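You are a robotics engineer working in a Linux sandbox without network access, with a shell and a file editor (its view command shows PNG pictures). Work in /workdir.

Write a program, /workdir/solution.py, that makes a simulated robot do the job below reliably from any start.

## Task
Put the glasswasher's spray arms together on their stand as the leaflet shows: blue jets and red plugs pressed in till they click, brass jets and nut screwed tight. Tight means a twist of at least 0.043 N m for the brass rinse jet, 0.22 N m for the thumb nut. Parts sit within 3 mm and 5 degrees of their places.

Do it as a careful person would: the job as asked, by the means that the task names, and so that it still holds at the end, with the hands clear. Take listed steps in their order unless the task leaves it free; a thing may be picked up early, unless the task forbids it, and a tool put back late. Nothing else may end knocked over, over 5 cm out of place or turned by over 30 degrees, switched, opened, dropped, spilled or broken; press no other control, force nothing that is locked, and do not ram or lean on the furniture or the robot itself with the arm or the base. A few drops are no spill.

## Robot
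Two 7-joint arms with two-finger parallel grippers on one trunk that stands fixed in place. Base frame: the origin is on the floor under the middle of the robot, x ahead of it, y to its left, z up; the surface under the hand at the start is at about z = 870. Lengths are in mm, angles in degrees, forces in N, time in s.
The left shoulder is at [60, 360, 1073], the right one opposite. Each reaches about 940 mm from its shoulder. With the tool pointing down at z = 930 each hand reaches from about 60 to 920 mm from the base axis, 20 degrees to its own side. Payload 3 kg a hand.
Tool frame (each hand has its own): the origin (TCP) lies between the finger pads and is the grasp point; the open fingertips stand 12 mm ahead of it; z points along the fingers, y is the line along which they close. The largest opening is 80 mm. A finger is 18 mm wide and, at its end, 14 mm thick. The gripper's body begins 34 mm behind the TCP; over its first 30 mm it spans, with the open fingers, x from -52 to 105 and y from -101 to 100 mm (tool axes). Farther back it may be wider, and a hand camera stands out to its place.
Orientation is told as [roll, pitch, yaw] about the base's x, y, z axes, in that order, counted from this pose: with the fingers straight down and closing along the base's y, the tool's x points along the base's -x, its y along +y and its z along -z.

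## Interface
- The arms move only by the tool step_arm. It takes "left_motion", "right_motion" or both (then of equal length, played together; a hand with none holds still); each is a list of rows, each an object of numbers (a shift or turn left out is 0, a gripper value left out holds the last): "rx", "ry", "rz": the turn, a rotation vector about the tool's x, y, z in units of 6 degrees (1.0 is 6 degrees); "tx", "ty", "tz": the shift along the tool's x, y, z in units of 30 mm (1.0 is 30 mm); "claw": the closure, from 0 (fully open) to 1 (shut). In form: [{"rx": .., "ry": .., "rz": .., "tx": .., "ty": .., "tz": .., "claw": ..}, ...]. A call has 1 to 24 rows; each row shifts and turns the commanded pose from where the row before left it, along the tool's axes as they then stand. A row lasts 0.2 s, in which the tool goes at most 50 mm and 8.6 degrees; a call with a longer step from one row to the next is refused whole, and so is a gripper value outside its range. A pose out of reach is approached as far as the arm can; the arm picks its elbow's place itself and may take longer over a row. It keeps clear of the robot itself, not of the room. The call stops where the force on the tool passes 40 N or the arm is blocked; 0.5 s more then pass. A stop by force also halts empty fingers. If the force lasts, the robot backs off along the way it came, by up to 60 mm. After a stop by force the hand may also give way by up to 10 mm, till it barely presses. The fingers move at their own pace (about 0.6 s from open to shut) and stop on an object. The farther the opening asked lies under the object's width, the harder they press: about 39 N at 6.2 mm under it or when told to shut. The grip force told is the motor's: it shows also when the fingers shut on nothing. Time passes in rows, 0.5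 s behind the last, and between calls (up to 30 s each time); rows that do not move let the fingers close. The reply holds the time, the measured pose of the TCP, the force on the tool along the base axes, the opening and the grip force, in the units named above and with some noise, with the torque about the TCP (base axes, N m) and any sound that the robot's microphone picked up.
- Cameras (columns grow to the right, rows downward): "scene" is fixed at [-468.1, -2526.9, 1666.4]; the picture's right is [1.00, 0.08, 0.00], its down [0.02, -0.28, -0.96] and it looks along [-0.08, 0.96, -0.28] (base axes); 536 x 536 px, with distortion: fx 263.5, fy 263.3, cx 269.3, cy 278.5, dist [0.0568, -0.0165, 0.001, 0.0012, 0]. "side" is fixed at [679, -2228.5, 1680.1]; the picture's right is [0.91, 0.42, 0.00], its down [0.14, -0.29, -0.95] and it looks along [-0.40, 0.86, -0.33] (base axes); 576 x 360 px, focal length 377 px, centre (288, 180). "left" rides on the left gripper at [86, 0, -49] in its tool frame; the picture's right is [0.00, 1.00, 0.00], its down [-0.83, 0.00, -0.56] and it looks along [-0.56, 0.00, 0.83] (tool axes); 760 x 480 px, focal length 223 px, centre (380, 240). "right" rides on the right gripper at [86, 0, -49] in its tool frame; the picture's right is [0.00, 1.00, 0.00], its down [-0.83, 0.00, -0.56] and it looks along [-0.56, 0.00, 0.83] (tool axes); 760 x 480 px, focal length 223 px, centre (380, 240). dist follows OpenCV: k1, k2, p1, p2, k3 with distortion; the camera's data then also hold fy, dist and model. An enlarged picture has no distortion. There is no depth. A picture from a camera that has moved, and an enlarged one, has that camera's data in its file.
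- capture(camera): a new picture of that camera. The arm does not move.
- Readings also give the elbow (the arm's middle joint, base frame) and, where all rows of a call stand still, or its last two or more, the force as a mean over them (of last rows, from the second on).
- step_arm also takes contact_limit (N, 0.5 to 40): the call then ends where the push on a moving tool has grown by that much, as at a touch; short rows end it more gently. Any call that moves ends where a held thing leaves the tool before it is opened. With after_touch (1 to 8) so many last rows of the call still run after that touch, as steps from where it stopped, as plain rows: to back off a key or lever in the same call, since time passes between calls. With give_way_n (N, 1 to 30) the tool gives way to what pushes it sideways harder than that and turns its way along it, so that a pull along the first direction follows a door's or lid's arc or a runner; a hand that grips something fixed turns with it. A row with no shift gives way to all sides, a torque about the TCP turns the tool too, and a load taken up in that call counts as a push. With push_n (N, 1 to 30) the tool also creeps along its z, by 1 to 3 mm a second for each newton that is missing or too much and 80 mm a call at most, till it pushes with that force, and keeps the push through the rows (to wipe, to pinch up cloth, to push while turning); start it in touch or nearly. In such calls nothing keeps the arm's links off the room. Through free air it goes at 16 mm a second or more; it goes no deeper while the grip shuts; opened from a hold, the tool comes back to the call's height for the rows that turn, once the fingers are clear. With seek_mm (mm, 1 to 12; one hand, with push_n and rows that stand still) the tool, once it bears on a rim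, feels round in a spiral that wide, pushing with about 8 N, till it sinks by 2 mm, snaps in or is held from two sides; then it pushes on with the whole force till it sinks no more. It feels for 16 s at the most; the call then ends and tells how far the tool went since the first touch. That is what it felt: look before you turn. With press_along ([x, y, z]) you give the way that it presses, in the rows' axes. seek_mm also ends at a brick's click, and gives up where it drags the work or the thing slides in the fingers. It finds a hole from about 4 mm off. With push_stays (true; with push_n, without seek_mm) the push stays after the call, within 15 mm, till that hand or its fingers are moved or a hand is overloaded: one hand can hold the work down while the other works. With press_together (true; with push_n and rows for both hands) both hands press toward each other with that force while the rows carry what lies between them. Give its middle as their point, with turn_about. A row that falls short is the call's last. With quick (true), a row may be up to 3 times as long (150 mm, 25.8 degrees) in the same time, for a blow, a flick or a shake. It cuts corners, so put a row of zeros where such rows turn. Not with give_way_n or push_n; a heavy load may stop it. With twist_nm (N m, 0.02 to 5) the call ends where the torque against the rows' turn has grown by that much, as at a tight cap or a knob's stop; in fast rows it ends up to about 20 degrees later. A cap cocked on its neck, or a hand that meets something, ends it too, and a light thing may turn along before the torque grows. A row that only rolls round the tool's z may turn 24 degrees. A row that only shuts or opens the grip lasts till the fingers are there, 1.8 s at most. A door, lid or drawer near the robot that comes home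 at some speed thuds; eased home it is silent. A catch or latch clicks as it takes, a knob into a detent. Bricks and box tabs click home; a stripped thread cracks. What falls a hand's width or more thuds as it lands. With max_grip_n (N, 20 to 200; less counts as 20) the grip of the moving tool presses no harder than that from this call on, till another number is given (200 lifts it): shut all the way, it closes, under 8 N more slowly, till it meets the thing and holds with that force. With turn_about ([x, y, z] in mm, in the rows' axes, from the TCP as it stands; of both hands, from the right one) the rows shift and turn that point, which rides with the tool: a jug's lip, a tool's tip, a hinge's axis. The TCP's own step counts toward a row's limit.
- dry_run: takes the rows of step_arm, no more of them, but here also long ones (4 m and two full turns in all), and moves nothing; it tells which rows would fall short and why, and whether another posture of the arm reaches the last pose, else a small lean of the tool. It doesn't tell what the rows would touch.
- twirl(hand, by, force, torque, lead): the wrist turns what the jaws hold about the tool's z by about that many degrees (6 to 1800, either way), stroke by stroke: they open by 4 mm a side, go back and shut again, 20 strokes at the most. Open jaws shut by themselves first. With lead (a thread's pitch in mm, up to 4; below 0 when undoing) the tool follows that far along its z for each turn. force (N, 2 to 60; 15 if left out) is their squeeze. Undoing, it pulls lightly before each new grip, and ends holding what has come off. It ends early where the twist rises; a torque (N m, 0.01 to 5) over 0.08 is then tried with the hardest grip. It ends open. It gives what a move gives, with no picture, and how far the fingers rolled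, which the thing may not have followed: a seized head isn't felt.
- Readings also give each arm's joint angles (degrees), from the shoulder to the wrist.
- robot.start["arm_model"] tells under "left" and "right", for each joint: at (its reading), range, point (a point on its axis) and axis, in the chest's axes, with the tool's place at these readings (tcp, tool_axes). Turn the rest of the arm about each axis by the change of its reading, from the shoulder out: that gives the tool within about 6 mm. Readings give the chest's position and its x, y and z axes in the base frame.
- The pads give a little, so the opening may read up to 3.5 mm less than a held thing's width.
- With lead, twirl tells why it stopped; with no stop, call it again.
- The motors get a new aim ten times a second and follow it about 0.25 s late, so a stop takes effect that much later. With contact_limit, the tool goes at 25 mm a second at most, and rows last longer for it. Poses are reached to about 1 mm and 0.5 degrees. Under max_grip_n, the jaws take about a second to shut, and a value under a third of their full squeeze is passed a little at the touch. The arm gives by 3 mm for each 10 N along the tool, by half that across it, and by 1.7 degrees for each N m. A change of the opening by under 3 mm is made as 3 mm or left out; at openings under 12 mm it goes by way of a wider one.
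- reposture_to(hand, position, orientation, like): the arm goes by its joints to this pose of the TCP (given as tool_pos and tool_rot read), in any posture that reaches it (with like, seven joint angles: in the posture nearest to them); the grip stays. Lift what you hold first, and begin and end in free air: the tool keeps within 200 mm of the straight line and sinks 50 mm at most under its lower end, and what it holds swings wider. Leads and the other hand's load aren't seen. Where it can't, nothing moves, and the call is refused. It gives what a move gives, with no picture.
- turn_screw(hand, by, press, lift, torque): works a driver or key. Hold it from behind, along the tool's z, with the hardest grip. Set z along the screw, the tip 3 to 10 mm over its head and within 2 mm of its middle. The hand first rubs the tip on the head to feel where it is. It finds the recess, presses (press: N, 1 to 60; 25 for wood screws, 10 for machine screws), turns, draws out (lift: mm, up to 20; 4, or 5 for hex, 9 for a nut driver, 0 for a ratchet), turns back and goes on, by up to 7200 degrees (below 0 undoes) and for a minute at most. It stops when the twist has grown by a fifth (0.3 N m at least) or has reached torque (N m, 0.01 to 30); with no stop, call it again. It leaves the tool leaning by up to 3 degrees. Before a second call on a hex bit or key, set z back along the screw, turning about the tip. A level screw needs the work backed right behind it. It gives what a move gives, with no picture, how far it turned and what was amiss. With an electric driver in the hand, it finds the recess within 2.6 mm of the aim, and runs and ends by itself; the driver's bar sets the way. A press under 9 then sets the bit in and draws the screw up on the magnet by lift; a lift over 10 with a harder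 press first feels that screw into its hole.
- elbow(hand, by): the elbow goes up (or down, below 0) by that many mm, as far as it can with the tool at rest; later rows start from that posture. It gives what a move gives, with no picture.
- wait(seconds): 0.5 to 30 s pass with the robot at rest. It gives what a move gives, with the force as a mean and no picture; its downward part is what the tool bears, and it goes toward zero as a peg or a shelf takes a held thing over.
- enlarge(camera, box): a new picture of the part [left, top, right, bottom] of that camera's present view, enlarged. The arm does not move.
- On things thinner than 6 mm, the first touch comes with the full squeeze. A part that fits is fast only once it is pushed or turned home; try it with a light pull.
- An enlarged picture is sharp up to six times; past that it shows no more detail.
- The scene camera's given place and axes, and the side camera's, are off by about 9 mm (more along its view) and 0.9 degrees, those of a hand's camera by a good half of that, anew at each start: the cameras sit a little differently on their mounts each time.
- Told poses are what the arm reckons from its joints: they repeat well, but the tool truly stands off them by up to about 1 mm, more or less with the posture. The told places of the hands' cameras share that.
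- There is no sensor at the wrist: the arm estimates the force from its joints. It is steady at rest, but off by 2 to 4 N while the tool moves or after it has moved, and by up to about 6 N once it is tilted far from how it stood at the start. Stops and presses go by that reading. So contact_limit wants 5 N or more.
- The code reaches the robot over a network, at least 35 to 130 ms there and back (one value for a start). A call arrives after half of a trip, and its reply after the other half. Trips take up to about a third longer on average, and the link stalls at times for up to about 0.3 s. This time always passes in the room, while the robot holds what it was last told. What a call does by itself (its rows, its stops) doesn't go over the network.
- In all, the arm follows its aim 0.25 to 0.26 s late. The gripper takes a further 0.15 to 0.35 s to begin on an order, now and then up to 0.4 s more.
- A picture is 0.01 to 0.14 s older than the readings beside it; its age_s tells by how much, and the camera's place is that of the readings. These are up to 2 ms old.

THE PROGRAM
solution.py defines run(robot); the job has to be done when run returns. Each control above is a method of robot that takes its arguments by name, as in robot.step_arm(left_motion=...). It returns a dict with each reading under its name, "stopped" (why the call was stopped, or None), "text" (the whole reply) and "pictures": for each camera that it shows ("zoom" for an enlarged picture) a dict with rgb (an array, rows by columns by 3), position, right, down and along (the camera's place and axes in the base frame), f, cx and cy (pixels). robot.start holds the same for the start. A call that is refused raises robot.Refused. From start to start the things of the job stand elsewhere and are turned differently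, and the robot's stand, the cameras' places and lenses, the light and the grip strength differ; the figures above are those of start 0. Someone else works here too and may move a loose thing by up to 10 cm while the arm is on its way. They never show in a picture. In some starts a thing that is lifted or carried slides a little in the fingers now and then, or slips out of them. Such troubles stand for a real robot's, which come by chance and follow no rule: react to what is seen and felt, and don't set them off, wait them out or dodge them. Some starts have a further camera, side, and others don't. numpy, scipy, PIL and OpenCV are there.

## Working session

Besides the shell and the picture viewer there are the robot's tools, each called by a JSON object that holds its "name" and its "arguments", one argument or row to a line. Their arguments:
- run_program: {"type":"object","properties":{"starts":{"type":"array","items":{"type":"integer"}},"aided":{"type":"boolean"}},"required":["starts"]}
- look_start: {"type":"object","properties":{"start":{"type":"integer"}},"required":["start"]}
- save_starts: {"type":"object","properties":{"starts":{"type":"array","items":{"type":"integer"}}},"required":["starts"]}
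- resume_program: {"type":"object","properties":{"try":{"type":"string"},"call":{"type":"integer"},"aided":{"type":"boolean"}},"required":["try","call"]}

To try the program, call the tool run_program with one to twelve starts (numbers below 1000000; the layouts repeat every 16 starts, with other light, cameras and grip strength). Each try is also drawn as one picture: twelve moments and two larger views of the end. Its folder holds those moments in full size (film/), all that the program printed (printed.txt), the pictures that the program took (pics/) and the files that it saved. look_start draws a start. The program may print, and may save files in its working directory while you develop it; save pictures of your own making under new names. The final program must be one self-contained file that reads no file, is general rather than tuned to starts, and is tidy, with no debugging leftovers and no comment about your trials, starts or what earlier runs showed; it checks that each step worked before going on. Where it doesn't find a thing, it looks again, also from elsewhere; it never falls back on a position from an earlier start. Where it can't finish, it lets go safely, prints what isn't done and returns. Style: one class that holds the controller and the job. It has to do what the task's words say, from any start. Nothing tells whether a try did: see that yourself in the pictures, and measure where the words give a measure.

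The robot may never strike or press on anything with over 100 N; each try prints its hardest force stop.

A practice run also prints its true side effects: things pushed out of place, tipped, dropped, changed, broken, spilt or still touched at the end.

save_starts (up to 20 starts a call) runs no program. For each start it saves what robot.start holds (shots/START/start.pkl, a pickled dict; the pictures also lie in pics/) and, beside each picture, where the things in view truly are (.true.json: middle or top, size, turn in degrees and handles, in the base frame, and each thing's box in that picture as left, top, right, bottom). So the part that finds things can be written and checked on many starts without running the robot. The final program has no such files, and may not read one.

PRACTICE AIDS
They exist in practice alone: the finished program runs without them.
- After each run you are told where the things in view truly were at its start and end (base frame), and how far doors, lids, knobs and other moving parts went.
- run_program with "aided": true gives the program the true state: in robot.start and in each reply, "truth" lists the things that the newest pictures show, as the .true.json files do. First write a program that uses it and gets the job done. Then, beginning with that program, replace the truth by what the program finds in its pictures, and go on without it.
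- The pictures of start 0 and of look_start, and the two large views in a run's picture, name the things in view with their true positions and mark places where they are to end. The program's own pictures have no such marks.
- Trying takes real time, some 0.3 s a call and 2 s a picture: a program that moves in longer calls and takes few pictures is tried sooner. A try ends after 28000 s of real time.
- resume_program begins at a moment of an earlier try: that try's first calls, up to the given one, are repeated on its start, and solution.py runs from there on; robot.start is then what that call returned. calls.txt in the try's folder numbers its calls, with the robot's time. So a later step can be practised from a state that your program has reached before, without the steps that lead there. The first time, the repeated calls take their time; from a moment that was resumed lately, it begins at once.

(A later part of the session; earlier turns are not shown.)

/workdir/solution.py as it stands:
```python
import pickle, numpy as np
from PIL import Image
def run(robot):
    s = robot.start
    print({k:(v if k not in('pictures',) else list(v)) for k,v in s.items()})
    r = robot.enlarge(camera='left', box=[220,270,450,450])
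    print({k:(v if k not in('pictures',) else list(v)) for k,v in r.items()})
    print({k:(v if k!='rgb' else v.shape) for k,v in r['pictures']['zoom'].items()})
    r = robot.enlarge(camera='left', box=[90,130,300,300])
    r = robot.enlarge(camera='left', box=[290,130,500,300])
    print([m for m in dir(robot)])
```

View /workdir/runs/002_start0/pics/001_zoom.png

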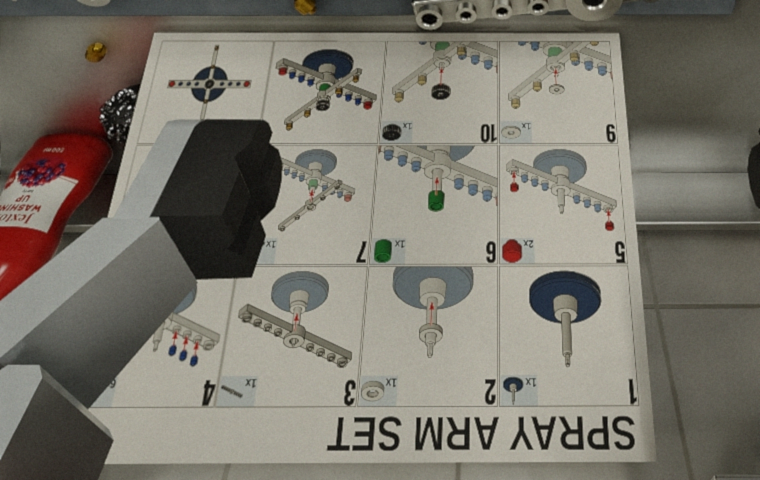

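View /workdir/runs/002_start0/pics/002_zoom.png

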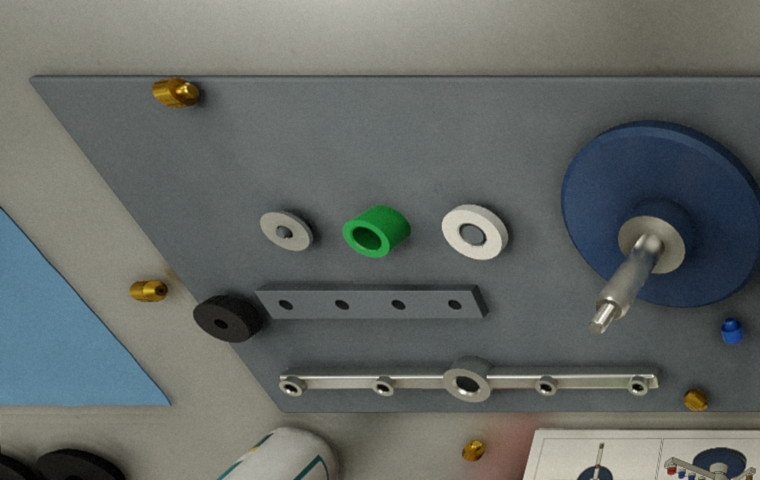

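View /workdir/runs/002_start0/pics/003_zoom.png

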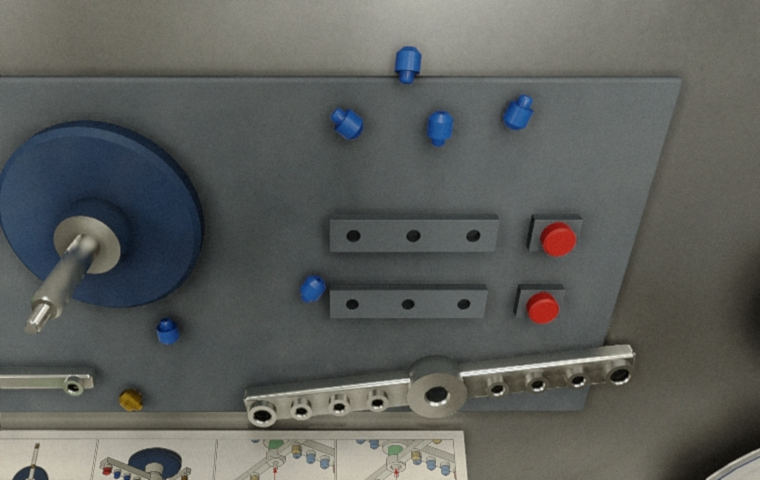

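View /workdir/runs/002_start0/film.png

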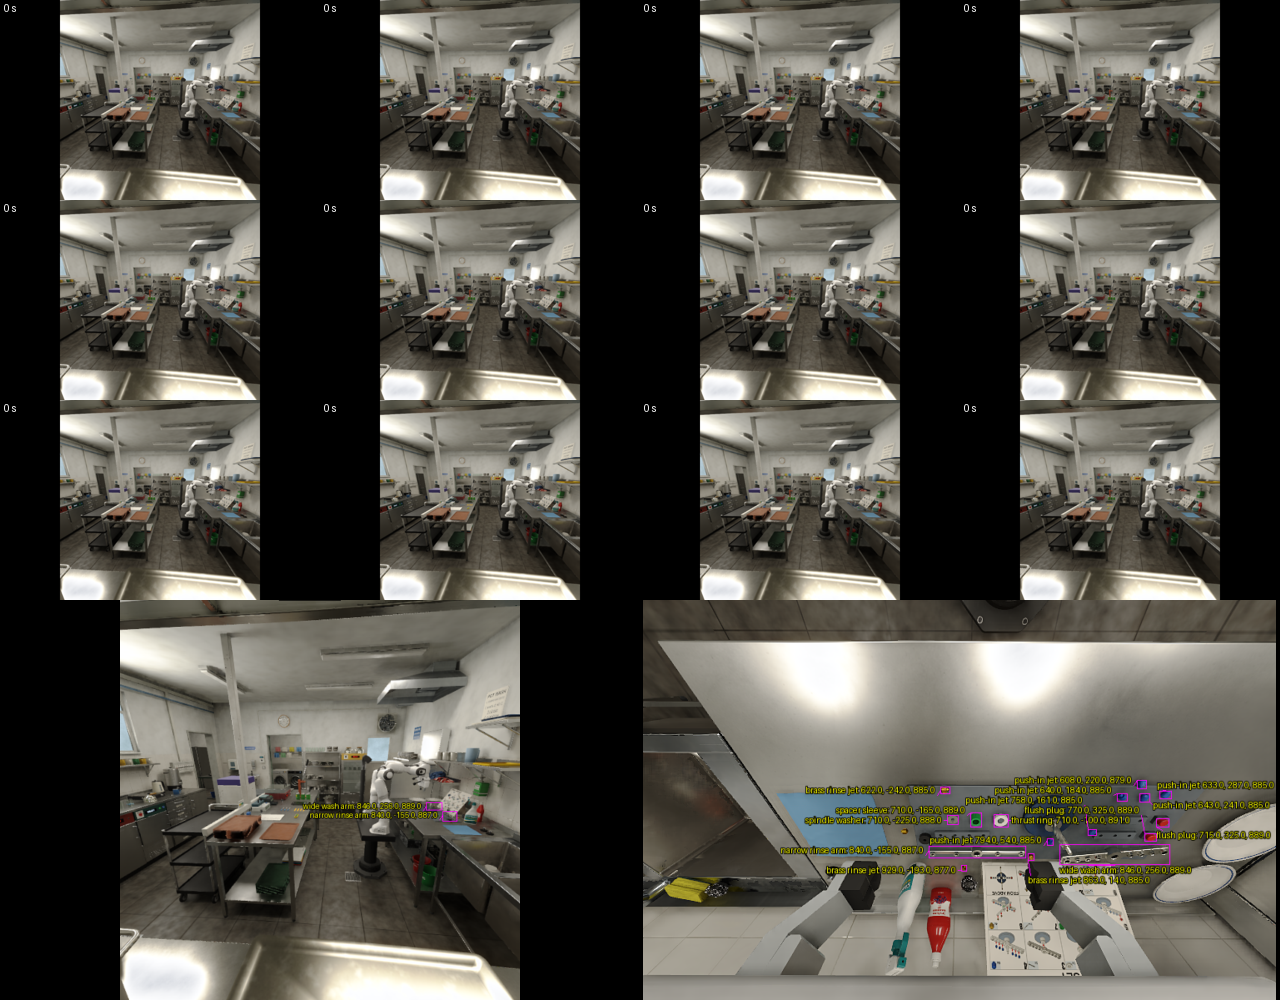

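```bash
cd /workdir; cat > /tmp/t.py <<'EOF'
import json,glob,pickle
for s in range(16):
    seen={}
    for f in glob.glob(f'shots/{s}/pics/*.true.json'):
        for t in json.load(open(f))['things']:
            seen[(t['name'],tuple(t['centre']))]=t
    st=pickle.load(open(f'shots/{s}/start.pkl','rb'))
    print('---',s,st['left_tool_pos'],st['right_tool_pos'],st['chest position'],st['chest axes'][0],list(st['pictures']))
    for k in sorted(seen):
        t=seen[k]
        print('  ',t['name'],t['centre'],t['yaw'],t['tilt'], t['size'] if s==0 or 'arm' in t['name'] else '')
EOF
python3 /tmp/t.py; python3 -c "
import pickle
st=pickle.load(open('/workdir/shots/0/start.pkl','rb'))
print(st.keys()); print(st['arm_model'])"
```

```text
--- 0 [604.8, 179.9, 1211.9] [481.1, -211.8, 1211.1] [0.2, 0.0, 1073.0] [1.0, -0.0004, 0.0] ['scene', 'right', 'left', 'side']
   brass rinse jet [622.0, -242.0, 885.0] -81.0 90 [15.0, 15.0, 19.0]
   brass rinse jet [863.0, 14.0, 885.0] -146.0 90 [15.0, 15.0, 19.0]
   brass rinse jet [929.0, -193.0, 877.0] -35.0 90 [15.0, 15.0, 19.0]
   flush plug [715.0, 325.0, 889.0] -90.0 0 [21.0, 21.0, 16.0]
   flush plug [770.0, 325.0, 889.0] -90.0 0 [21.0, 21.0, 16.0]
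   narrow rinse arm [840.0, -155.0, 887.0] -90.0 0 [290.0, 34.0, 19.0]
   push-in jet [608.0, 220.0, 879.0] -159.0 114 [15.0, 15.0, 20.0]
   push-in jet [633.0, 287.0, 885.0] 180.0 90 [15.0, 15.0, 20.0]
   push-in jet [640.0, 184.0, 885.0] 179.0 90 [15.0, 15.0, 20.0]
   push-in jet [643.0, 241.0, 885.0] 26.0 90 [15.0, 15.0, 20.0]
   push-in jet [758.0, 161.0, 885.0] -103.0 90 [15.0, 15.0, 20.0]
   push-in jet [794.0, 54.0, 885.0] 173.0 90 [15.0, 15.0, 20.0]
   spacer sleeve [710.0, -165.0, 889.0] -90.0 0 [27.0, 27.0, 22.0]
   spindle washer [710.0, -225.0, 888.0] -90.0 0 [28.0, 28.0, 3.0]
   thrust ring [710.0, -100.0, 891.0] -90.0 0 [36.0, 36.0, 8.0]
   wide wash arm [846.0, 256.0, 889.0] -82.0 0 [302.0, 46.0, 23.0]
--- 1 [646.9, 144.2, 1214.8] [614.6, -310.6, 1195.1] [0.0, -0.3, 1073.0] [1.0, -0.0004, 0.0] ['scene', 'right', 'left', 'side']
   brass rinse jet [543.0, -223.0, 878.0] -175.0 90 
   brass rinse jet [739.0, -216.0, 885.0] 99.0 90 
   brass rinse jet [848.0, -272.0, 877.0] 104.0 90 
   flush plug [665.0, 225.0, 889.0] -90.0 0 
   flush plug [720.0, 225.0, 889.0] -90.0 0 
   narrow rinse arm [790.0, -255.0, 887.0] -90.0 0 [290.0, 34.0, 19.0]
   push-in jet [582.0, 217.0, 885.0] -173.0 90 
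   push-in jet [597.0, 82.0, 886.0] -64.0 90 
   push-in jet [603.0, 141.0, 885.0] -179.0 90 
   push-in jet [667.0, 23.0, 885.0] -166.0 90 
   push-in jet [687.0, 166.0, 885.0] 169.0 90 
   push-in jet [716.0, 28.0, 885.0] -122.0 90 
   spacer sleeve [660.0, -265.0, 889.0] -90.0 0 
   spindle washer [660.0, -325.0, 888.0] -90.0 0 
   thrust ring [660.0, -200.0, 891.0] -90.0 0 
   wide wash arm [790.0, 105.0, 889.0] -90.0 0 [302.0, 46.0, 23.0]
--- 2 [547.2, 161.3, 1213.2] [489.0, -294.6, 1155.9] [-0.1, -0.1, 1072.9] [1.0, 0.0, 0.0] ['scene', 'right', 'left', 'side']
   brass rinse jet [720.0, -270.0, 891.0] -90.0 0 
   brass rinse jet [738.0, -158.0, 885.0] 30.0 90 
   brass rinse jet [750.0, -258.0, 885.0] 162.0 90 
   flush plug [665.0, 275.0, 889.0] -90.0 0 
   flush plug [720.0, 275.0, 889.0] -90.0 0 
   narrow rinse arm [790.0, -205.0, 887.0] -90.0 0 [290.0, 34.0, 19.0]
   push-in jet [579.0, 160.0, 885.0] -76.0 90 
   push-in jet [619.0, 133.0, 885.0] 111.0 90 
   push-in jet [627.0, 264.0, 885.0] 174.0 90 
   push-in jet [695.0, 200.0, 885.0] -161.0 90 
   push-in jet [697.0, 100.0, 885.0] 56.0 90 
   push-in jet [744.0, -17.0, 885.0] -121.0 90 
   spacer sleeve [644.0, -207.0, 889.0] -23.0 0 
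   spindle washer [660.0, -275.0, 888.0] -90.0 0 
   thrust ring [660.0, -150.0, 891.0] -90.0 0 
   wide wash arm [790.0, 155.0, 889.0] -90.0 0 [302.0, 46.0, 23.0]
--- 3 [590.4, 159.2, 1173.4] [426.7, -293.5, 1172.1] [0.1, -0.0, 1072.9] [1.0, 0.0, 0.0] ['scene', 'right', 'left', 'side']
   brass rinse jet [770.0, -240.0, 891.0] -90.0 0 
   brass rinse jet [881.0, -274.0, 885.0] 96.0 90 
   brass rinse jet [882.0, -322.0, 885.0] 87.0 90 
   flush plug [715.0, 225.0, 889.0] -90.0 0 
   flush plug [770.0, 225.0, 889.0] -90.0 0 
   narrow rinse arm [840.0, -255.0, 887.0] -90.0 0 [290.0, 34.0, 19.0]
   push-in jet [618.0, 61.0, 886.0] 142.0 90 
   push-in jet [623.0, 245.0, 885.0] 163.0 90 
   push-in jet [657.0, 130.0, 885.0] -166.0 90 
   push-in jet [660.0, 60.0, 886.0] -101.0 90 
   push-in jet [715.0, 90.0, 891.0] -90.0 0 
   push-in jet [747.0, 16.0, 885.0] -128.0 90 
   spacer sleeve [727.0, -253.0, 889.0] 178.0 0 
   spindle washer [710.0, -325.0, 888.0] -90.0 0 
   thrust ring [710.0, -200.0, 891.0] -90.0 0 
   wide wash arm [832.0, 61.0, 889.0] 90.0 0 [302.0, 46.0, 23.0]
--- 4 [629.9, 244.2, 1146.5] [447.4, -275.0, 1211.3] [0.0, 0.0, 1073.2] [1.0, -0.0004, 0.0] ['scene', 'right', 'left', 'side']
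   brass rinse jet [665.0, -254.0, 885.0] 0.0 90 
   brass rinse jet [781.0, -161.0, 886.0] 24.0 90 
   brass rinse jet [908.0, -188.0, 877.0] -13.0 90 
   flush plug [715.0, 275.0, 889.0] -90.0 0 
   flush plug [770.0, 275.0, 889.0] -90.0 0 
   narrow rinse arm [840.0, -205.0, 887.0] -90.0 0 [290.0, 34.0, 19.0]
   push-in jet [621.0, 165.0, 885.0] 105.0 91 
   push-in jet [650.0, 188.0, 886.0] 157.0 90 
   push-in jet [685.0, 173.0, 885.0] 143.0 90 
   push-in jet [714.0, 332.0, 885.0] 137.0 90 
   push-in jet [724.0, 68.0, 885.0] -111.0 90 
   push-in jet [791.0, 68.0, 885.0] 139.0 90 
   spacer sleeve [710.0, -215.0, 889.0] -90.0 0 
   spindle washer [710.0, -275.0, 888.0] -90.0 0 
   thrust ring [710.0, -150.0, 891.0] -90.0 0 
   wide wash arm [840.0, 155.0, 889.0] -90.0 0 [302.0, 46.0, 23.0]
--- 5 [544.1, 230.1, 1220.7] [556.2, -215.4, 1187.8] [0.0, -0.2, 1073.0] [1.0, -0.0004, 0.0] ['scene', 'right', 'left', 'side']
   brass rinse jet [641.0, -177.0, 885.0] 172.0 90 
   brass rinse jet [797.0, -195.0, 885.0] 114.0 90 
   brass rinse jet [841.0, 25.0, 885.0] 52.0 90 
   flush plug [715.0, 325.0, 889.0] -90.0 0 
   flush plug [770.0, 325.0, 889.0] -90.0 0 
   narrow rinse arm [846.0, -180.0, 887.0] -94.0 0 [290.0, 34.0, 19.0]
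   push-in jet [649.0, 280.0, 885.0] -169.0 90 
   push-in jet [659.0, 164.0, 885.0] -99.0 90 
   push-in jet [668.0, 215.0, 885.0] 62.0 90 
   push-in jet [673.0, 127.0, 885.0] -88.0 90 
   push-in jet [753.0, 114.0, 885.0] 81.0 90 
   push-in jet [794.0, 123.0, 885.0] 57.0 90 
   spacer sleeve [710.0, -165.0, 889.0] -90.0 0 
   spindle washer [710.0, -225.0, 888.0] -90.0 0 
   thrust ring [710.0, -100.0, 891.0] -90.0 0 
   wide wash arm [840.0, 205.0, 889.0] -90.0 0 [302.0, 46.0, 23.0]
--- 6 [440.9, 307.3, 1156.7] [627.3, -169.7, 1204.5] [-0.0, -0.2, 1073.1] [1.0, -0.0004, 0.0] ['scene', 'right', 'left', 'side']
   brass rinse jet [648.0, -129.0, 885.0] 102.0 90 
   brass rinse jet [650.0, -3.0, 885.0] -152.0 90 
   brass rinse jet [811.0, -72.0, 877.0] 59.0 90 
   flush plug [615.0, 425.0, 889.0] -90.0 0 
   flush plug [670.0, 425.0, 889.0] -90.0 0 
   narrow rinse arm [740.0, -55.0, 887.0] -90.0 0 [290.0, 34.0, 19.0]
   push-in jet [520.0, 263.0, 886.0] 84.0 90 
   push-in jet [551.0, 280.0, 885.0] 155.0 90 
   push-in jet [556.0, 398.0, 885.0] -178.0 90 
   push-in jet [563.0, 228.0, 885.0] -169.0 90 
   push-in jet [670.0, 290.0, 891.0] -90.0 0 
   push-in jet [695.0, 208.0, 885.0] -174.0 90 
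   spacer sleeve [617.0, -71.0, 889.0] -163.0 0 
   spindle washer [610.0, -125.0, 888.0] -90.0 0 
   thrust ring [610.0, 0.0, 891.0] -90.0 0 
   wide wash arm [740.0, 305.0, 889.0] -90.0 0 [302.0, 46.0, 23.0]
--- 7 [639.3, 192.9, 1184.9] [533.5, -408.3, 1127.2] [-0.1, 0.0, 1072.9] [1.0, 0.0, 0.0] ['scene', 'right', 'left', 'side']
   brass rinse jet [592.0, -305.0, 885.0] 57.0 90 
   brass rinse jet [690.0, -313.0, 887.0] -180.0 180 
   brass rinse jet [870.0, -303.0, 877.0] 179.0 90 
   flush plug [665.0, 175.0, 889.0] -90.0 0 
   flush plug [720.0, 175.0, 889.0] -90.0 0 
   narrow rinse arm [790.0, -305.0, 887.0] -90.0 0 [290.0, 34.0, 19.0]
   push-in jet [600.0, -20.0, 885.0] -173.0 90 
   push-in jet [600.0, 128.0, 886.0] 166.0 90 
   push-in jet [610.0, 176.0, 885.0] 172.0 90 
   push-in jet [659.0, 11.0, 886.0] -135.0 90 
   push-in jet [675.0, 230.0, 885.0] -28.0 90 
   push-in jet [744.0, -27.0, 886.0] -20.0 90 
   spacer sleeve [733.0, -236.0, 889.0] 0.0 0 
   spindle washer [660.0, -375.0, 888.0] -90.0 0 
   thrust ring [660.0, -250.0, 891.0] -90.0 0 
   wide wash arm [803.0, 78.0, 889.0] -88.0 0 [302.0, 46.0, 23.0]
--- 8 [554.5, 56.4, 1192.7] [520.4, -354.5, 1177.1] [-0.1, 0.0, 1073.0] [1.0, 0.0, 0.0] ['scene', 'right', 'left', 'side']
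   brass rinse jet [628.0, -302.0, 885.0] -65.0 90 
   brass rinse jet [900.0, -299.0, 877.0] -97.0 90 
   brass rinse jet [935.0, -312.0, 877.0] -127.0 90 
   flush plug [715.0, 175.0, 889.0] -90.0 0 
   flush plug [770.0, 175.0, 889.0] -90.0 0 
   narrow rinse arm [840.0, -305.0, 887.0] -90.0 0 [290.0, 34.0, 19.0]
   push-in jet [633.0, 133.0, 885.0] -109.0 90 
   push-in jet [635.0, 71.0, 885.0] 147.0 90 
   push-in jet [651.0, 29.0, 885.0] 147.0 90 
   push-in jet [665.0, 158.0, 885.0] -139.0 90 
   push-in jet [793.0, -93.0, 885.0] 149.0 90 
   push-in jet [795.0, -27.0, 885.0] 175.0 90 
   spacer sleeve [861.0, -131.0, 889.0] 101.0 0 
   spindle washer [710.0, -375.0, 888.0] -90.0 0 
   thrust ring [710.0, -250.0, 891.0] -90.0 0 
   wide wash arm [840.0, 55.0, 889.0] -90.0 0 [302.0, 46.0, 23.0]
--- 9 [628.5, 163.2, 1218.3] [531.0, -349.7, 1211.6] [-0.0, 0.0, 1073.0] [1.0, 0.0, 0.0] ['scene', 'right', 'left', 'side']
   brass rinse jet [565.0, -244.0, 885.0] 116.0 90 
   brass rinse jet [626.0, -224.0, 885.0] 77.0 90 
   brass rinse jet [811.0, -27.0, 877.0] -66.0 90 
   flush plug [615.0, 275.0, 889.0] -90.0 0 
   flush plug [670.0, 275.0, 889.0] -90.0 0 
   narrow rinse arm [740.0, -205.0, 887.0] -90.0 0 [290.0, 34.0, 19.0]
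   push-in jet [559.0, 81.0, 885.0] 166.0 90 
   push-in jet [579.0, 247.0, 885.0] 155.0 90 
   push-in jet [609.0, 322.0, 885.0] -144.0 90 
   push-in jet [626.0, 375.0, 877.0] 25.0 90 
   push-in jet [636.0, 152.0, 885.0] 161.0 90 
   push-in jet [687.0, 91.0, 886.0] 116.0 90 
   spacer sleeve [797.0, -264.0, 885.0] 157.0 22 
   spindle washer [610.0, -275.0, 888.0] -90.0 0 
   thrust ring [610.0, -150.0, 891.0] -90.0 0 
   wide wash arm [740.0, 155.0, 889.0] -90.0 0 [302.0, 46.0, 23.0]
--- 10 [650.5, 198.5, 1215.2] [518.2, -239.2, 1144.0] [-0.0, 0.3, 1072.9] [1.0, -0.0004, 0.0] ['scene', 'right', 'left', 'side']
   brass rinse jet [570.0, -276.0, 878.0] -129.0 90 
   brass rinse jet [793.0, -190.0, 885.0] 135.0 90 
   brass rinse jet [876.0, -291.0, 886.0] 179.0 90 
   flush plug [715.0, 225.0, 889.0] -90.0 0 
   flush plug [770.0, 225.0, 889.0] -90.0 0 
   narrow rinse arm [840.0, -255.0, 887.0] -90.0 0 [290.0, 34.0, 19.0]
   push-in jet [627.0, 188.0, 886.0] -165.0 90 
   push-in jet [641.0, 115.0, 885.0] 120.0 90 
   push-in jet [649.0, 63.0, 886.0] -88.0 90 
   push-in jet [664.0, 149.0, 886.0] -100.0 90 
   push-in jet [692.0, 19.0, 885.0] 107.0 90 
   push-in jet [808.0, 49.0, 885.0] 131.0 90 
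   spacer sleeve [710.0, -265.0, 889.0] -90.0 0 
   spindle washer [710.0, -325.0, 888.0] -90.0 0 
   thrust ring [710.0, -200.0, 891.0] -90.0 0 
   wide wash arm [842.0, 148.0, 889.0] 84.0 0 [302.0, 46.0, 23.0]
--- 11 [619.7, 202.9, 1137.2] [532.4, -351.8, 1188.3] [-0.1, -0.1, 1073.0] [1.0, 0.0, 0.0] ['scene', 'right', 'left', 'side']
   brass rinse jet [625.0, -319.0, 885.0] 104.0 90 
   brass rinse jet [719.0, -171.0, 885.0] 100.0 90 
   brass rinse jet [749.0, -240.0, 885.0] 90.0 90 
   flush plug [665.0, 225.0, 889.0] -90.0 0 
   flush plug [720.0, 225.0, 889.0] -90.0 0 
   narrow rinse arm [790.0, -255.0, 887.0] -90.0 0 [290.0, 34.0, 19.0]
   push-in jet [590.0, 106.0, 885.0] -179.0 90 
   push-in jet [595.0, 41.0, 885.0] 147.0 90 
   push-in jet [637.0, 34.0, 885.0] -18.0 90 
   push-in jet [702.0, 50.0, 885.0] 104.0 90 
   push-in jet [720.0, 90.0, 891.0] -90.0 0 
   push-in jet [744.0, 150.0, 885.0] 128.0 90 
   spacer sleeve [634.0, -255.0, 889.0] -160.0 0 
   spindle washer [660.0, -325.0, 888.0] -90.0 0 
   thrust ring [660.0, -200.0, 891.0] -90.0 0 
   wide wash arm [790.0, 105.0, 889.0] -90.0 0 [302.0, 46.0, 23.0]
--- 12 [633.7, 238.2, 1146.7] [477.4, -258.8, 1187.0] [0.0, -0.1, 1072.9] [1.0, 0.0, 0.0] ['scene', 'right', 'left', 'side']
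   brass rinse jet [520.0, -249.0, 886.0] -173.0 90 
   brass rinse jet [685.0, -93.0, 885.0] 159.0 90 
   brass rinse jet [781.0, -9.0, 885.0] -95.0 90 
   flush plug [615.0, 325.0, 889.0] -90.0 0 
   flush plug [670.0, 325.0, 889.0] -90.0 0 
   narrow rinse arm [740.0, -155.0, 887.0] -90.0 0 [290.0, 34.0, 19.0]
   push-in jet [541.0, 317.0, 885.0] -124.0 90 
   push-in jet [557.0, 267.0, 886.0] 97.0 90 
   push-in jet [576.0, 193.0, 885.0] 101.0 90 
   push-in jet [582.0, 161.0, 885.0] 115.0 90 
   push-in jet [640.0, 153.0, 885.0] 115.0 90 
   push-in jet [679.0, 164.0, 886.0] 125.0 90 
   spacer sleeve [800.0, -174.0, 881.0] 28.0 0 
   spindle washer [610.0, -225.0, 888.0] -90.0 0 
   thrust ring [610.0, -100.0, 891.0] -90.0 0 
   wide wash arm [756.0, 184.0, 889.0] -93.0 0 [302.0, 46.0, 23.0]
--- 13 [493.8, 191.6, 1217.2] [557.9, -211.6, 1174.3] [-0.1, -0.1, 1073.2] [1.0, -0.0004, 0.0] ['scene', 'right', 'left', 'side']
   brass rinse jet [670.0, -220.0, 891.0] -90.0 0 
   brass rinse jet [683.0, -97.0, 885.0] -120.0 90 
   brass rinse jet [828.0, -170.0, 877.0] -55.0 90 
   flush plug [615.0, 325.0, 889.0] -90.0 0 
   flush plug [670.0, 325.0, 889.0] -90.0 0 
   narrow rinse arm [740.0, -155.0, 887.0] -90.0 0 [290.0, 34.0, 19.0]
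   push-in jet [545.0, 188.0, 885.0] 174.0 90 
   push-in jet [553.0, 289.0, 885.0] 146.0 90 
   push-in jet [571.0, 227.0, 885.0] -165.0 90 
   push-in jet [632.0, 397.0, 877.0] 125.0 90 
   push-in jet [644.0, 175.0, 885.0] 24.0 90 
   push-in jet [684.0, 147.0, 885.0] -179.0 90 
   spacer sleeve [610.0, -165.0, 889.0] -90.0 0 
   spindle washer [610.0, -225.0, 888.0] -90.0 0 
   thrust ring [610.0, -100.0, 891.0] -90.0 0 
   wide wash arm [740.0, 205.0, 889.0] -90.0 0 [302.0, 46.0, 23.0]
--- 14 [602.2, 59.8, 1204.5] [451.1, -324.7, 1137.2] [0.1, -0.1, 1073.1] [1.0, 0.0, 0.0] ['scene', 'right', 'left', 'side']
   brass rinse jet [646.0, -272.0, 885.0] -114.0 90 
   brass rinse jet [697.0, -393.0, 885.0] -130.0 90 
   brass rinse jet [796.0, -345.0, 877.0] 72.0 90 
   flush plug [615.0, 175.0, 889.0] -90.0 0 
   flush plug [670.0, 175.0, 889.0] -90.0 0 
   narrow rinse arm [740.0, -305.0, 887.0] -90.0 0 [290.0, 34.0, 19.0]
   push-in jet [499.0, 131.0, 877.0] 163.0 90 
   push-in jet [519.0, 81.0, 885.0] -148.0 90 
   push-in jet [590.0, -16.0, 885.0] -88.0 90 
   push-in jet [670.0, 40.0, 891.0] -90.0 0 
   push-in jet [670.0, 120.0, 891.0] -90.0 0 
   push-in jet [672.0, -1.0, 885.0] -111.0 90 
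   spacer sleeve [698.0, -330.0, 889.0] 174.0 0 
   spindle washer [610.0, -375.0, 888.0] -90.0 0 
   thrust ring [610.0, -250.0, 891.0] -90.0 0 
   wide wash arm [740.0, 55.0, 889.0] -90.0 0 [302.0, 46.0, 23.0]
--- 15 [641.8, 138.5, 1132.8] [547.3, -336.9, 1147.9] [-0.0, -0.1, 1072.9] [1.0, -0.0004, 0.0] ['scene', 'right', 'left', 'side']
   brass rinse jet [636.0, -267.0, 885.0] -143.0 90 
   brass rinse jet [846.0, -124.0, 885.0] 6.0 90 
   brass rinse jet [907.0, -354.0, 877.0] -133.0 90 
   flush plug [715.0, 175.0, 889.0] -90.0 0 
   flush plug [770.0, 175.0, 889.0] -90.0 0 
   narrow rinse arm [840.0, -305.0, 887.0] -90.0 0 [290.0, 34.0, 19.0]
   push-in jet [642.0, 38.0, 885.0] 124.0 90 
   push-in jet [677.0, -24.0, 885.0] -77.0 90 
   push-in jet [687.0, 49.0, 885.0] 129.0 90 
   push-in jet [722.0, 250.0, 877.0] -82.0 90 
   push-in jet [766.0, -29.0, 885.0] 171.0 90 
   push-in jet [794.0, 58.0, 885.0] -119.0 90 
   spacer sleeve [744.0, -332.0, 889.0] -173.0 0 
   spindle washer [710.0, -375.0, 888.0] -90.0 0 
   thrust ring [710.0, -250.0, 891.0] -90.0 0 
   wide wash arm [840.0, 55.0, 889.0] -90.0 0 [302.0, 46.0, 23.0]
dict_keys(['stopped', 'text', 'time_s', 'left_tool_pos', 'left_tool_rot', 'left_force', 'left_wrist_torque', 'left_gripper_width', 'left_finger_force', 'left_joint angles', 'left_elbow', 'right_tool_pos', 'right_tool_rot', 'right_force', 'right_wrist_torque', 'right_gripper_width', 'right_finger_force', 'right_joint angles', 'right_elbow', 'chest position', 'chest axes', 'pictures', 'arm_model'])
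{'left': {'at': [13.85, 2.1, 4.55, 95.2, -0.18, 82.71, 18.39], 'range': [[-164.0, 164.0], [-99.0, 99.0], [-164.0, 164.0], [6.0, 174.0], [-164.0, 164.0], [-33.0, 179.0], [-209.0, 119.0]], 'point': [[60.0, 360.0, 0.0], [60.0, 360.0, 0.0], [71.2, 357.2, 315.8], [149.5, 331.2, 312.8], [520.9, 207.8, 345.9], [520.9, 207.8, 345.9], [604.4, 180.1, 238.8]], 'axis': [[0.0, 0.0, -1.0], [0.2393, 0.9709, 0.0], [-0.0356, 0.0088, -0.9993], [0.3155, 0.9489, -0.0029], [-0.9411, 0.3133, 0.127], [0.3158, 0.9488, 0.0001], [0.0, -0.0001, 1.0]], 'slides': [False, False, False, False, False, False, False], 'tcp': [604.4, 180.1, 138.8], 'tool_axes': [[-1.0, 0.0004, 0.0], [0.0004, 1.0, 0.0001], [0.0, 0.0001, -1.0]]}, 'right': {'at': [8.25, -20.92, 9.33, 119.77, 3.35, 80.83, 16.6], 'range': [[-164.0, 164.0], [-99.0, 99.0], [-164.0, 164.0], [6.0, 174.0], [-164.0, 164.0], [-33.0, 179.0], [-209.0, 119.0]], 'point': [[60.0, -360.0, 0.0], [60.0, -360.0, 0.0], [-51.7, -376.2, 295.2], [21.7, -352.0, 324.2], [396.4, -236.4, 344.9], [396.4, -236.4, 344.9], [481.0, -211.5, 238.0]], 'axis': [[0.0, 0.0, 1.0], [-0.1435, 0.9897, 0.0], [-0.3534, -0.0512, 0.9341], [-0.2914, 0.9548, -0.0579], [0.9471, 0.2795, -0.1579], [-0.2831, 0.9591, -0.0003], [0.0015, 0.0002, -1.0]], 'slides': [False, False, False, False, False, False, False], 'tcp': [481.1, -211.5, 138.0], 'tool_axes': [[-1.0, 0.0027, -0.0015], [0.0027, 1.0, 0.0002], [0.0015, 0.0002, -1.0]]}}
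```

```bash
cd /workdir; mkdir -p my; cat > /tmp/m.py <<'EOF'
import pickle, numpy as np, cv2
for g in range(4):
    ims=[]
    for s in range(4*g,4*g+4):
        st=pickle.load(open(f'shots/{s}/start.pkl','rb'))
        ims.append(np.hstack([st['pictures'][c]['rgb'][::-1,::-1][60:420] for c in ('left','right')]))
    cv2.imwrite(f'my/starts{g}.png',np.vstack(ims)[:,:,::-1])
EOF
python3 /tmp/m.py
```

```text
(no output)
```

View /workdir/my/starts0.png

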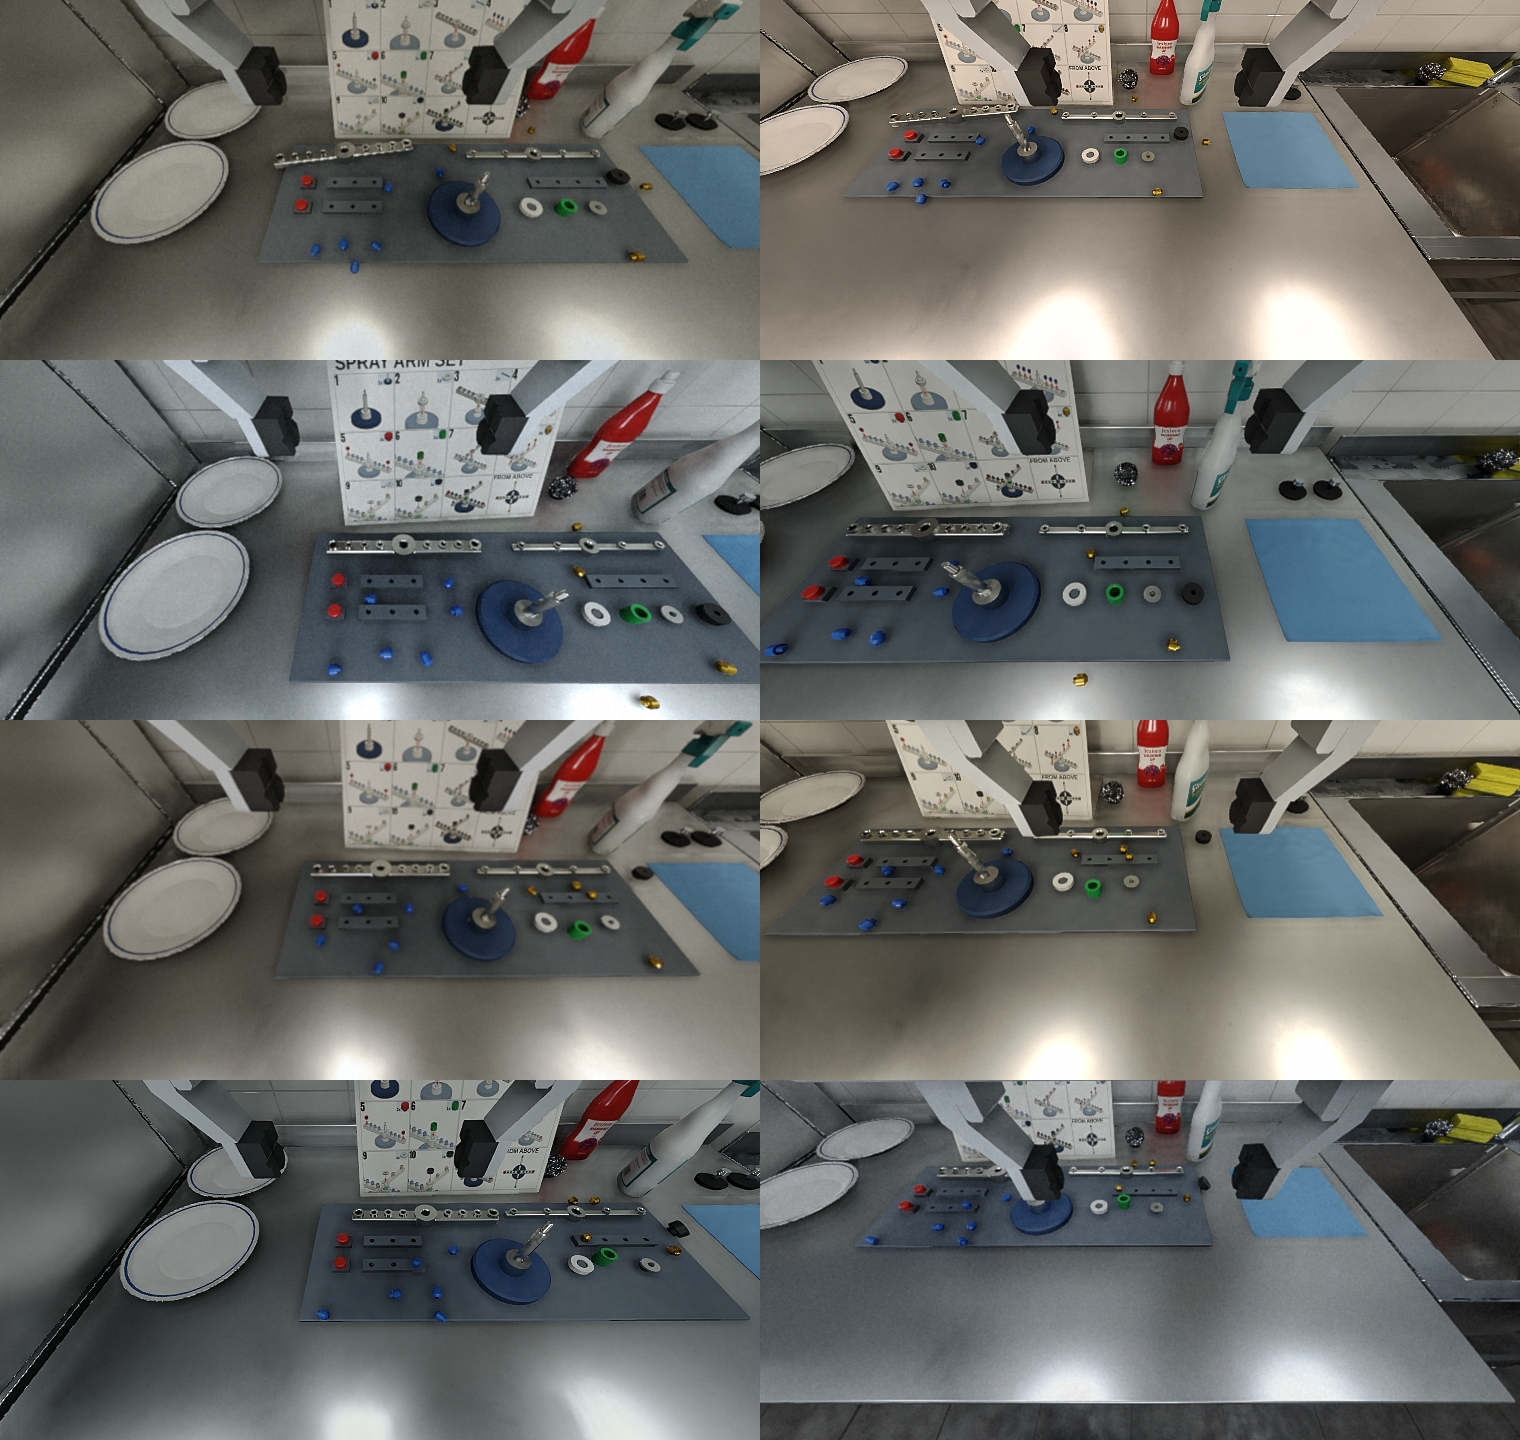

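View /workdir/my/starts2.png

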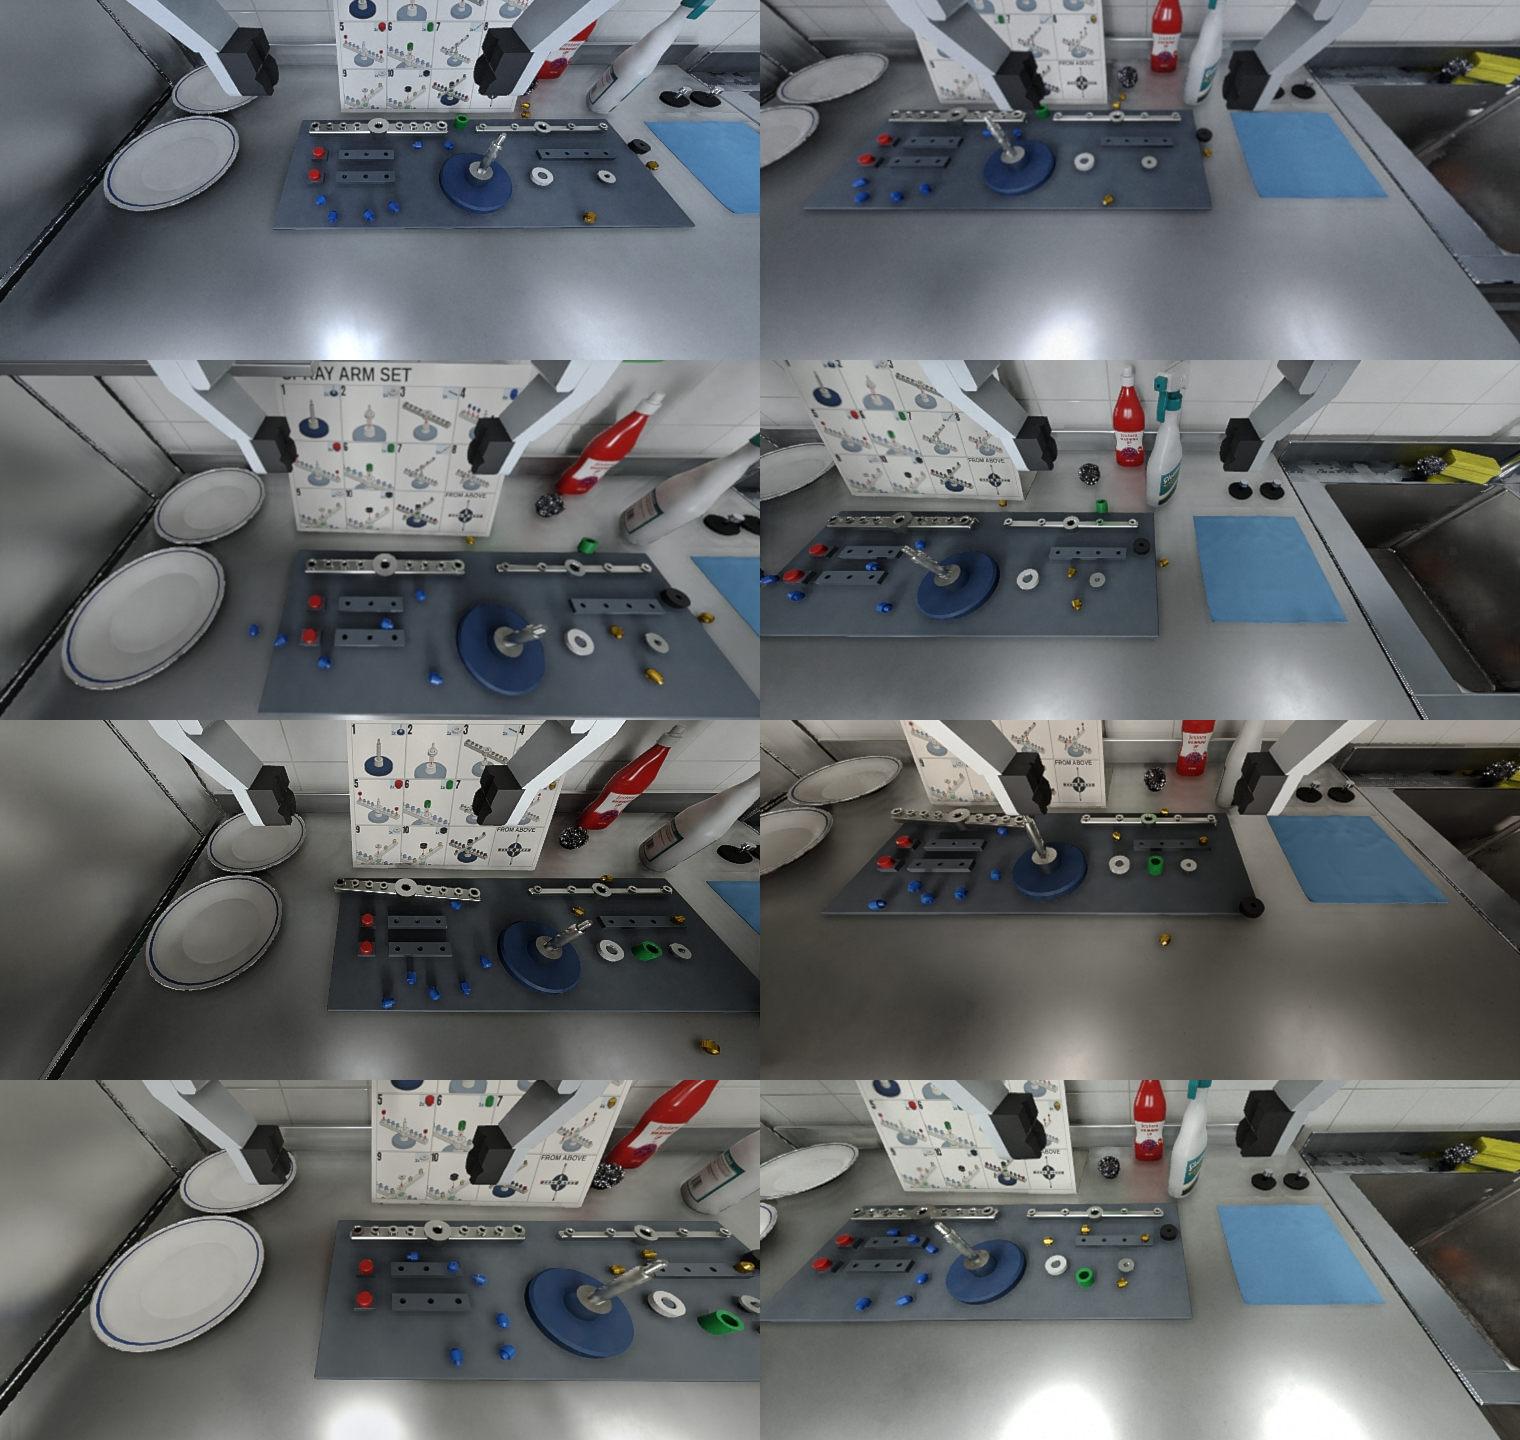

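```bash
cd /workdir; mkdir -p dev; cat > dev/base.py <<'EOF'
import math, pickle, time
import numpy as np, cv2
from scipy.spatial.transform import Rotation as Rot
np.set_printoptions(precision=2, suppress=True, linewidth=160)
R0 = np.diag([-1.0, 1.0, -1.0])
def rpy(r=0,p=0,y=0): return Rot.from_euler('xyz',[r,p,y],degrees=True).as_matrix()@R0
def to_rpy(R): return Rot.from_matrix(R@R0).as_euler('xyz',degrees=True)
def rv(v): return Rot.from_rotvec(np.asarray(v,float),degrees=True).as_matrix()
def unit(v): v=np.asarray(v,float); return v/np.linalg.norm(v)
def proj(pic,P):
    d=np.asarray(P,float)-pic['position']
    z=d@pic['along']
    return np.stack([pic['cx']+pic['f']*(d@pic['right'])/z, pic['cy']+pic['f']*(d@pic['down'])/z],-1)
class B:
    def __init__(s,robot):
        s.r=robot; s.last=dict(robot.start); s.n=0; s.pics=dict(robot.start.get('pictures',{})); s.log=[]
    def call(s,name,**k):
        o=getattr(s.r,name)(**k)
        if name!='dry_run':
            s.last.update(o); s.pics.update(o.get('pictures') or {})
        return o
    def pose(s,h): return np.array(s.last[h+'_tool_pos'],float), rpy(*s.last[h+'_tool_rot'])
    def rows(s,h,way,claw=None,mm=45.,deg=8.):
        p,R=s.pose(h); out=[]
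        for (p1,R1) in way:
            p1=np.asarray(p1,float)
            w=Rot.from_matrix(R.T@R1).as_rotvec(degrees=True)
            n=max(1,math.ceil(np.linalg.norm(p1-p)/mm),math.ceil(np.linalg.norm(w)/deg))
            d=(p1-p)/n
            for i in range(n):
                t=R.T@d/30
                row=dict(tx=t[0],ty=t[1],tz=t[2],rx=w[0]/n/6,ry=w[1]/n/6,rz=w[2]/n/6)
                if claw is not None: row['claw']=claw
                out.append({k:float(v) for k,v in row.items()}); R=R@rv(w/n)
            p=p1
        return out
    def go(s,h,p,R=None,claw=None,mm=45.,deg=8.,**k):
        if R is None: R=s.pose(h)[1]
        rows=s.rows(h,[(p,R)],claw,mm,deg)
        for i in range(0,len(rows),24):
            o=s.call('step_arm',**{h+'_motion':rows[i:i+24]},**k)
            if o['stopped']: break
        q,Q=s.pose(h)
        print('go',h,np.asarray(p),'err',q-p,Rot.from_matrix(Q@R.T).as_rotvec(degrees=True),'F',s.last[h+'_force'],'w',s.last[h+'_gripper_width'],o['stopped'],'t',s.last['time_s'])
        return o
    def grip(s,h,w,**k):
        o=s.call('step_arm',**{h+'_motion':[dict(claw=float(1-w/80))]},**k)
        print('grip',h,w,'->',s.last[h+'_gripper_width'],s.last[h+'_finger_force'],s.last[h+'_force'],o['stopped'])
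        return o
    def zoom_box(s,h,box,name=None):
        pic=s.call('enlarge',camera=h,box=[int(round(b)) for b in box])['pictures']['zoom']
        if name: s.save(pic,name)
        return pic
    def save(s,pic,name):
        cv2.imwrite(name+'.png',pic['rgb'][:,:,::-1]); pickle.dump(pic,open(name+'.pkl','wb'))
    def cam(s,h):
        p,R=s.pose(h)
        return dict(position=p+R@np.array([86,0,-49.]),right=R@np.array([0,1.,0]),down=R@unit([-0.8274,0,-0.5616]),along=R@unit([-0.5616,0,0.8274]),f=222.7,cx=380.,cy=240.)
    def zoom_at(s,h,P,z=6,name=None):
        u,v=proj(s.cam(h),P); w,hh=380/z,240/z
        u=min(max(u,w),760-w); v=min(max(v,hh),480-hh)
        return s.zoom_box(h,[u-w,v-hh,u+w,v+hh],name)
EOF
cat > dev/e1.py <<'EOF'
def run(robot):
    b=B(robot)
    o=b.go('left',[700,150,1200],rpy(0,-10,0))
    print(o['text']); print(list(o['pictures']))
    o=b.go('left',[760,150,1180],rpy(0,-40,0))
    b.save(b.call('capture',camera='left')['pictures']['left'],'a')
    b.zoom_box('left',[260,130,500,290],'b')
    o=b.call('dry_run',left_motion=b.rows('left',[([930,100,900],rpy())],mm=400,deg=90)); print(o)
EOF
cat dev/base.py dev/e1.py > solution.py
```

```text
(no output)
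```

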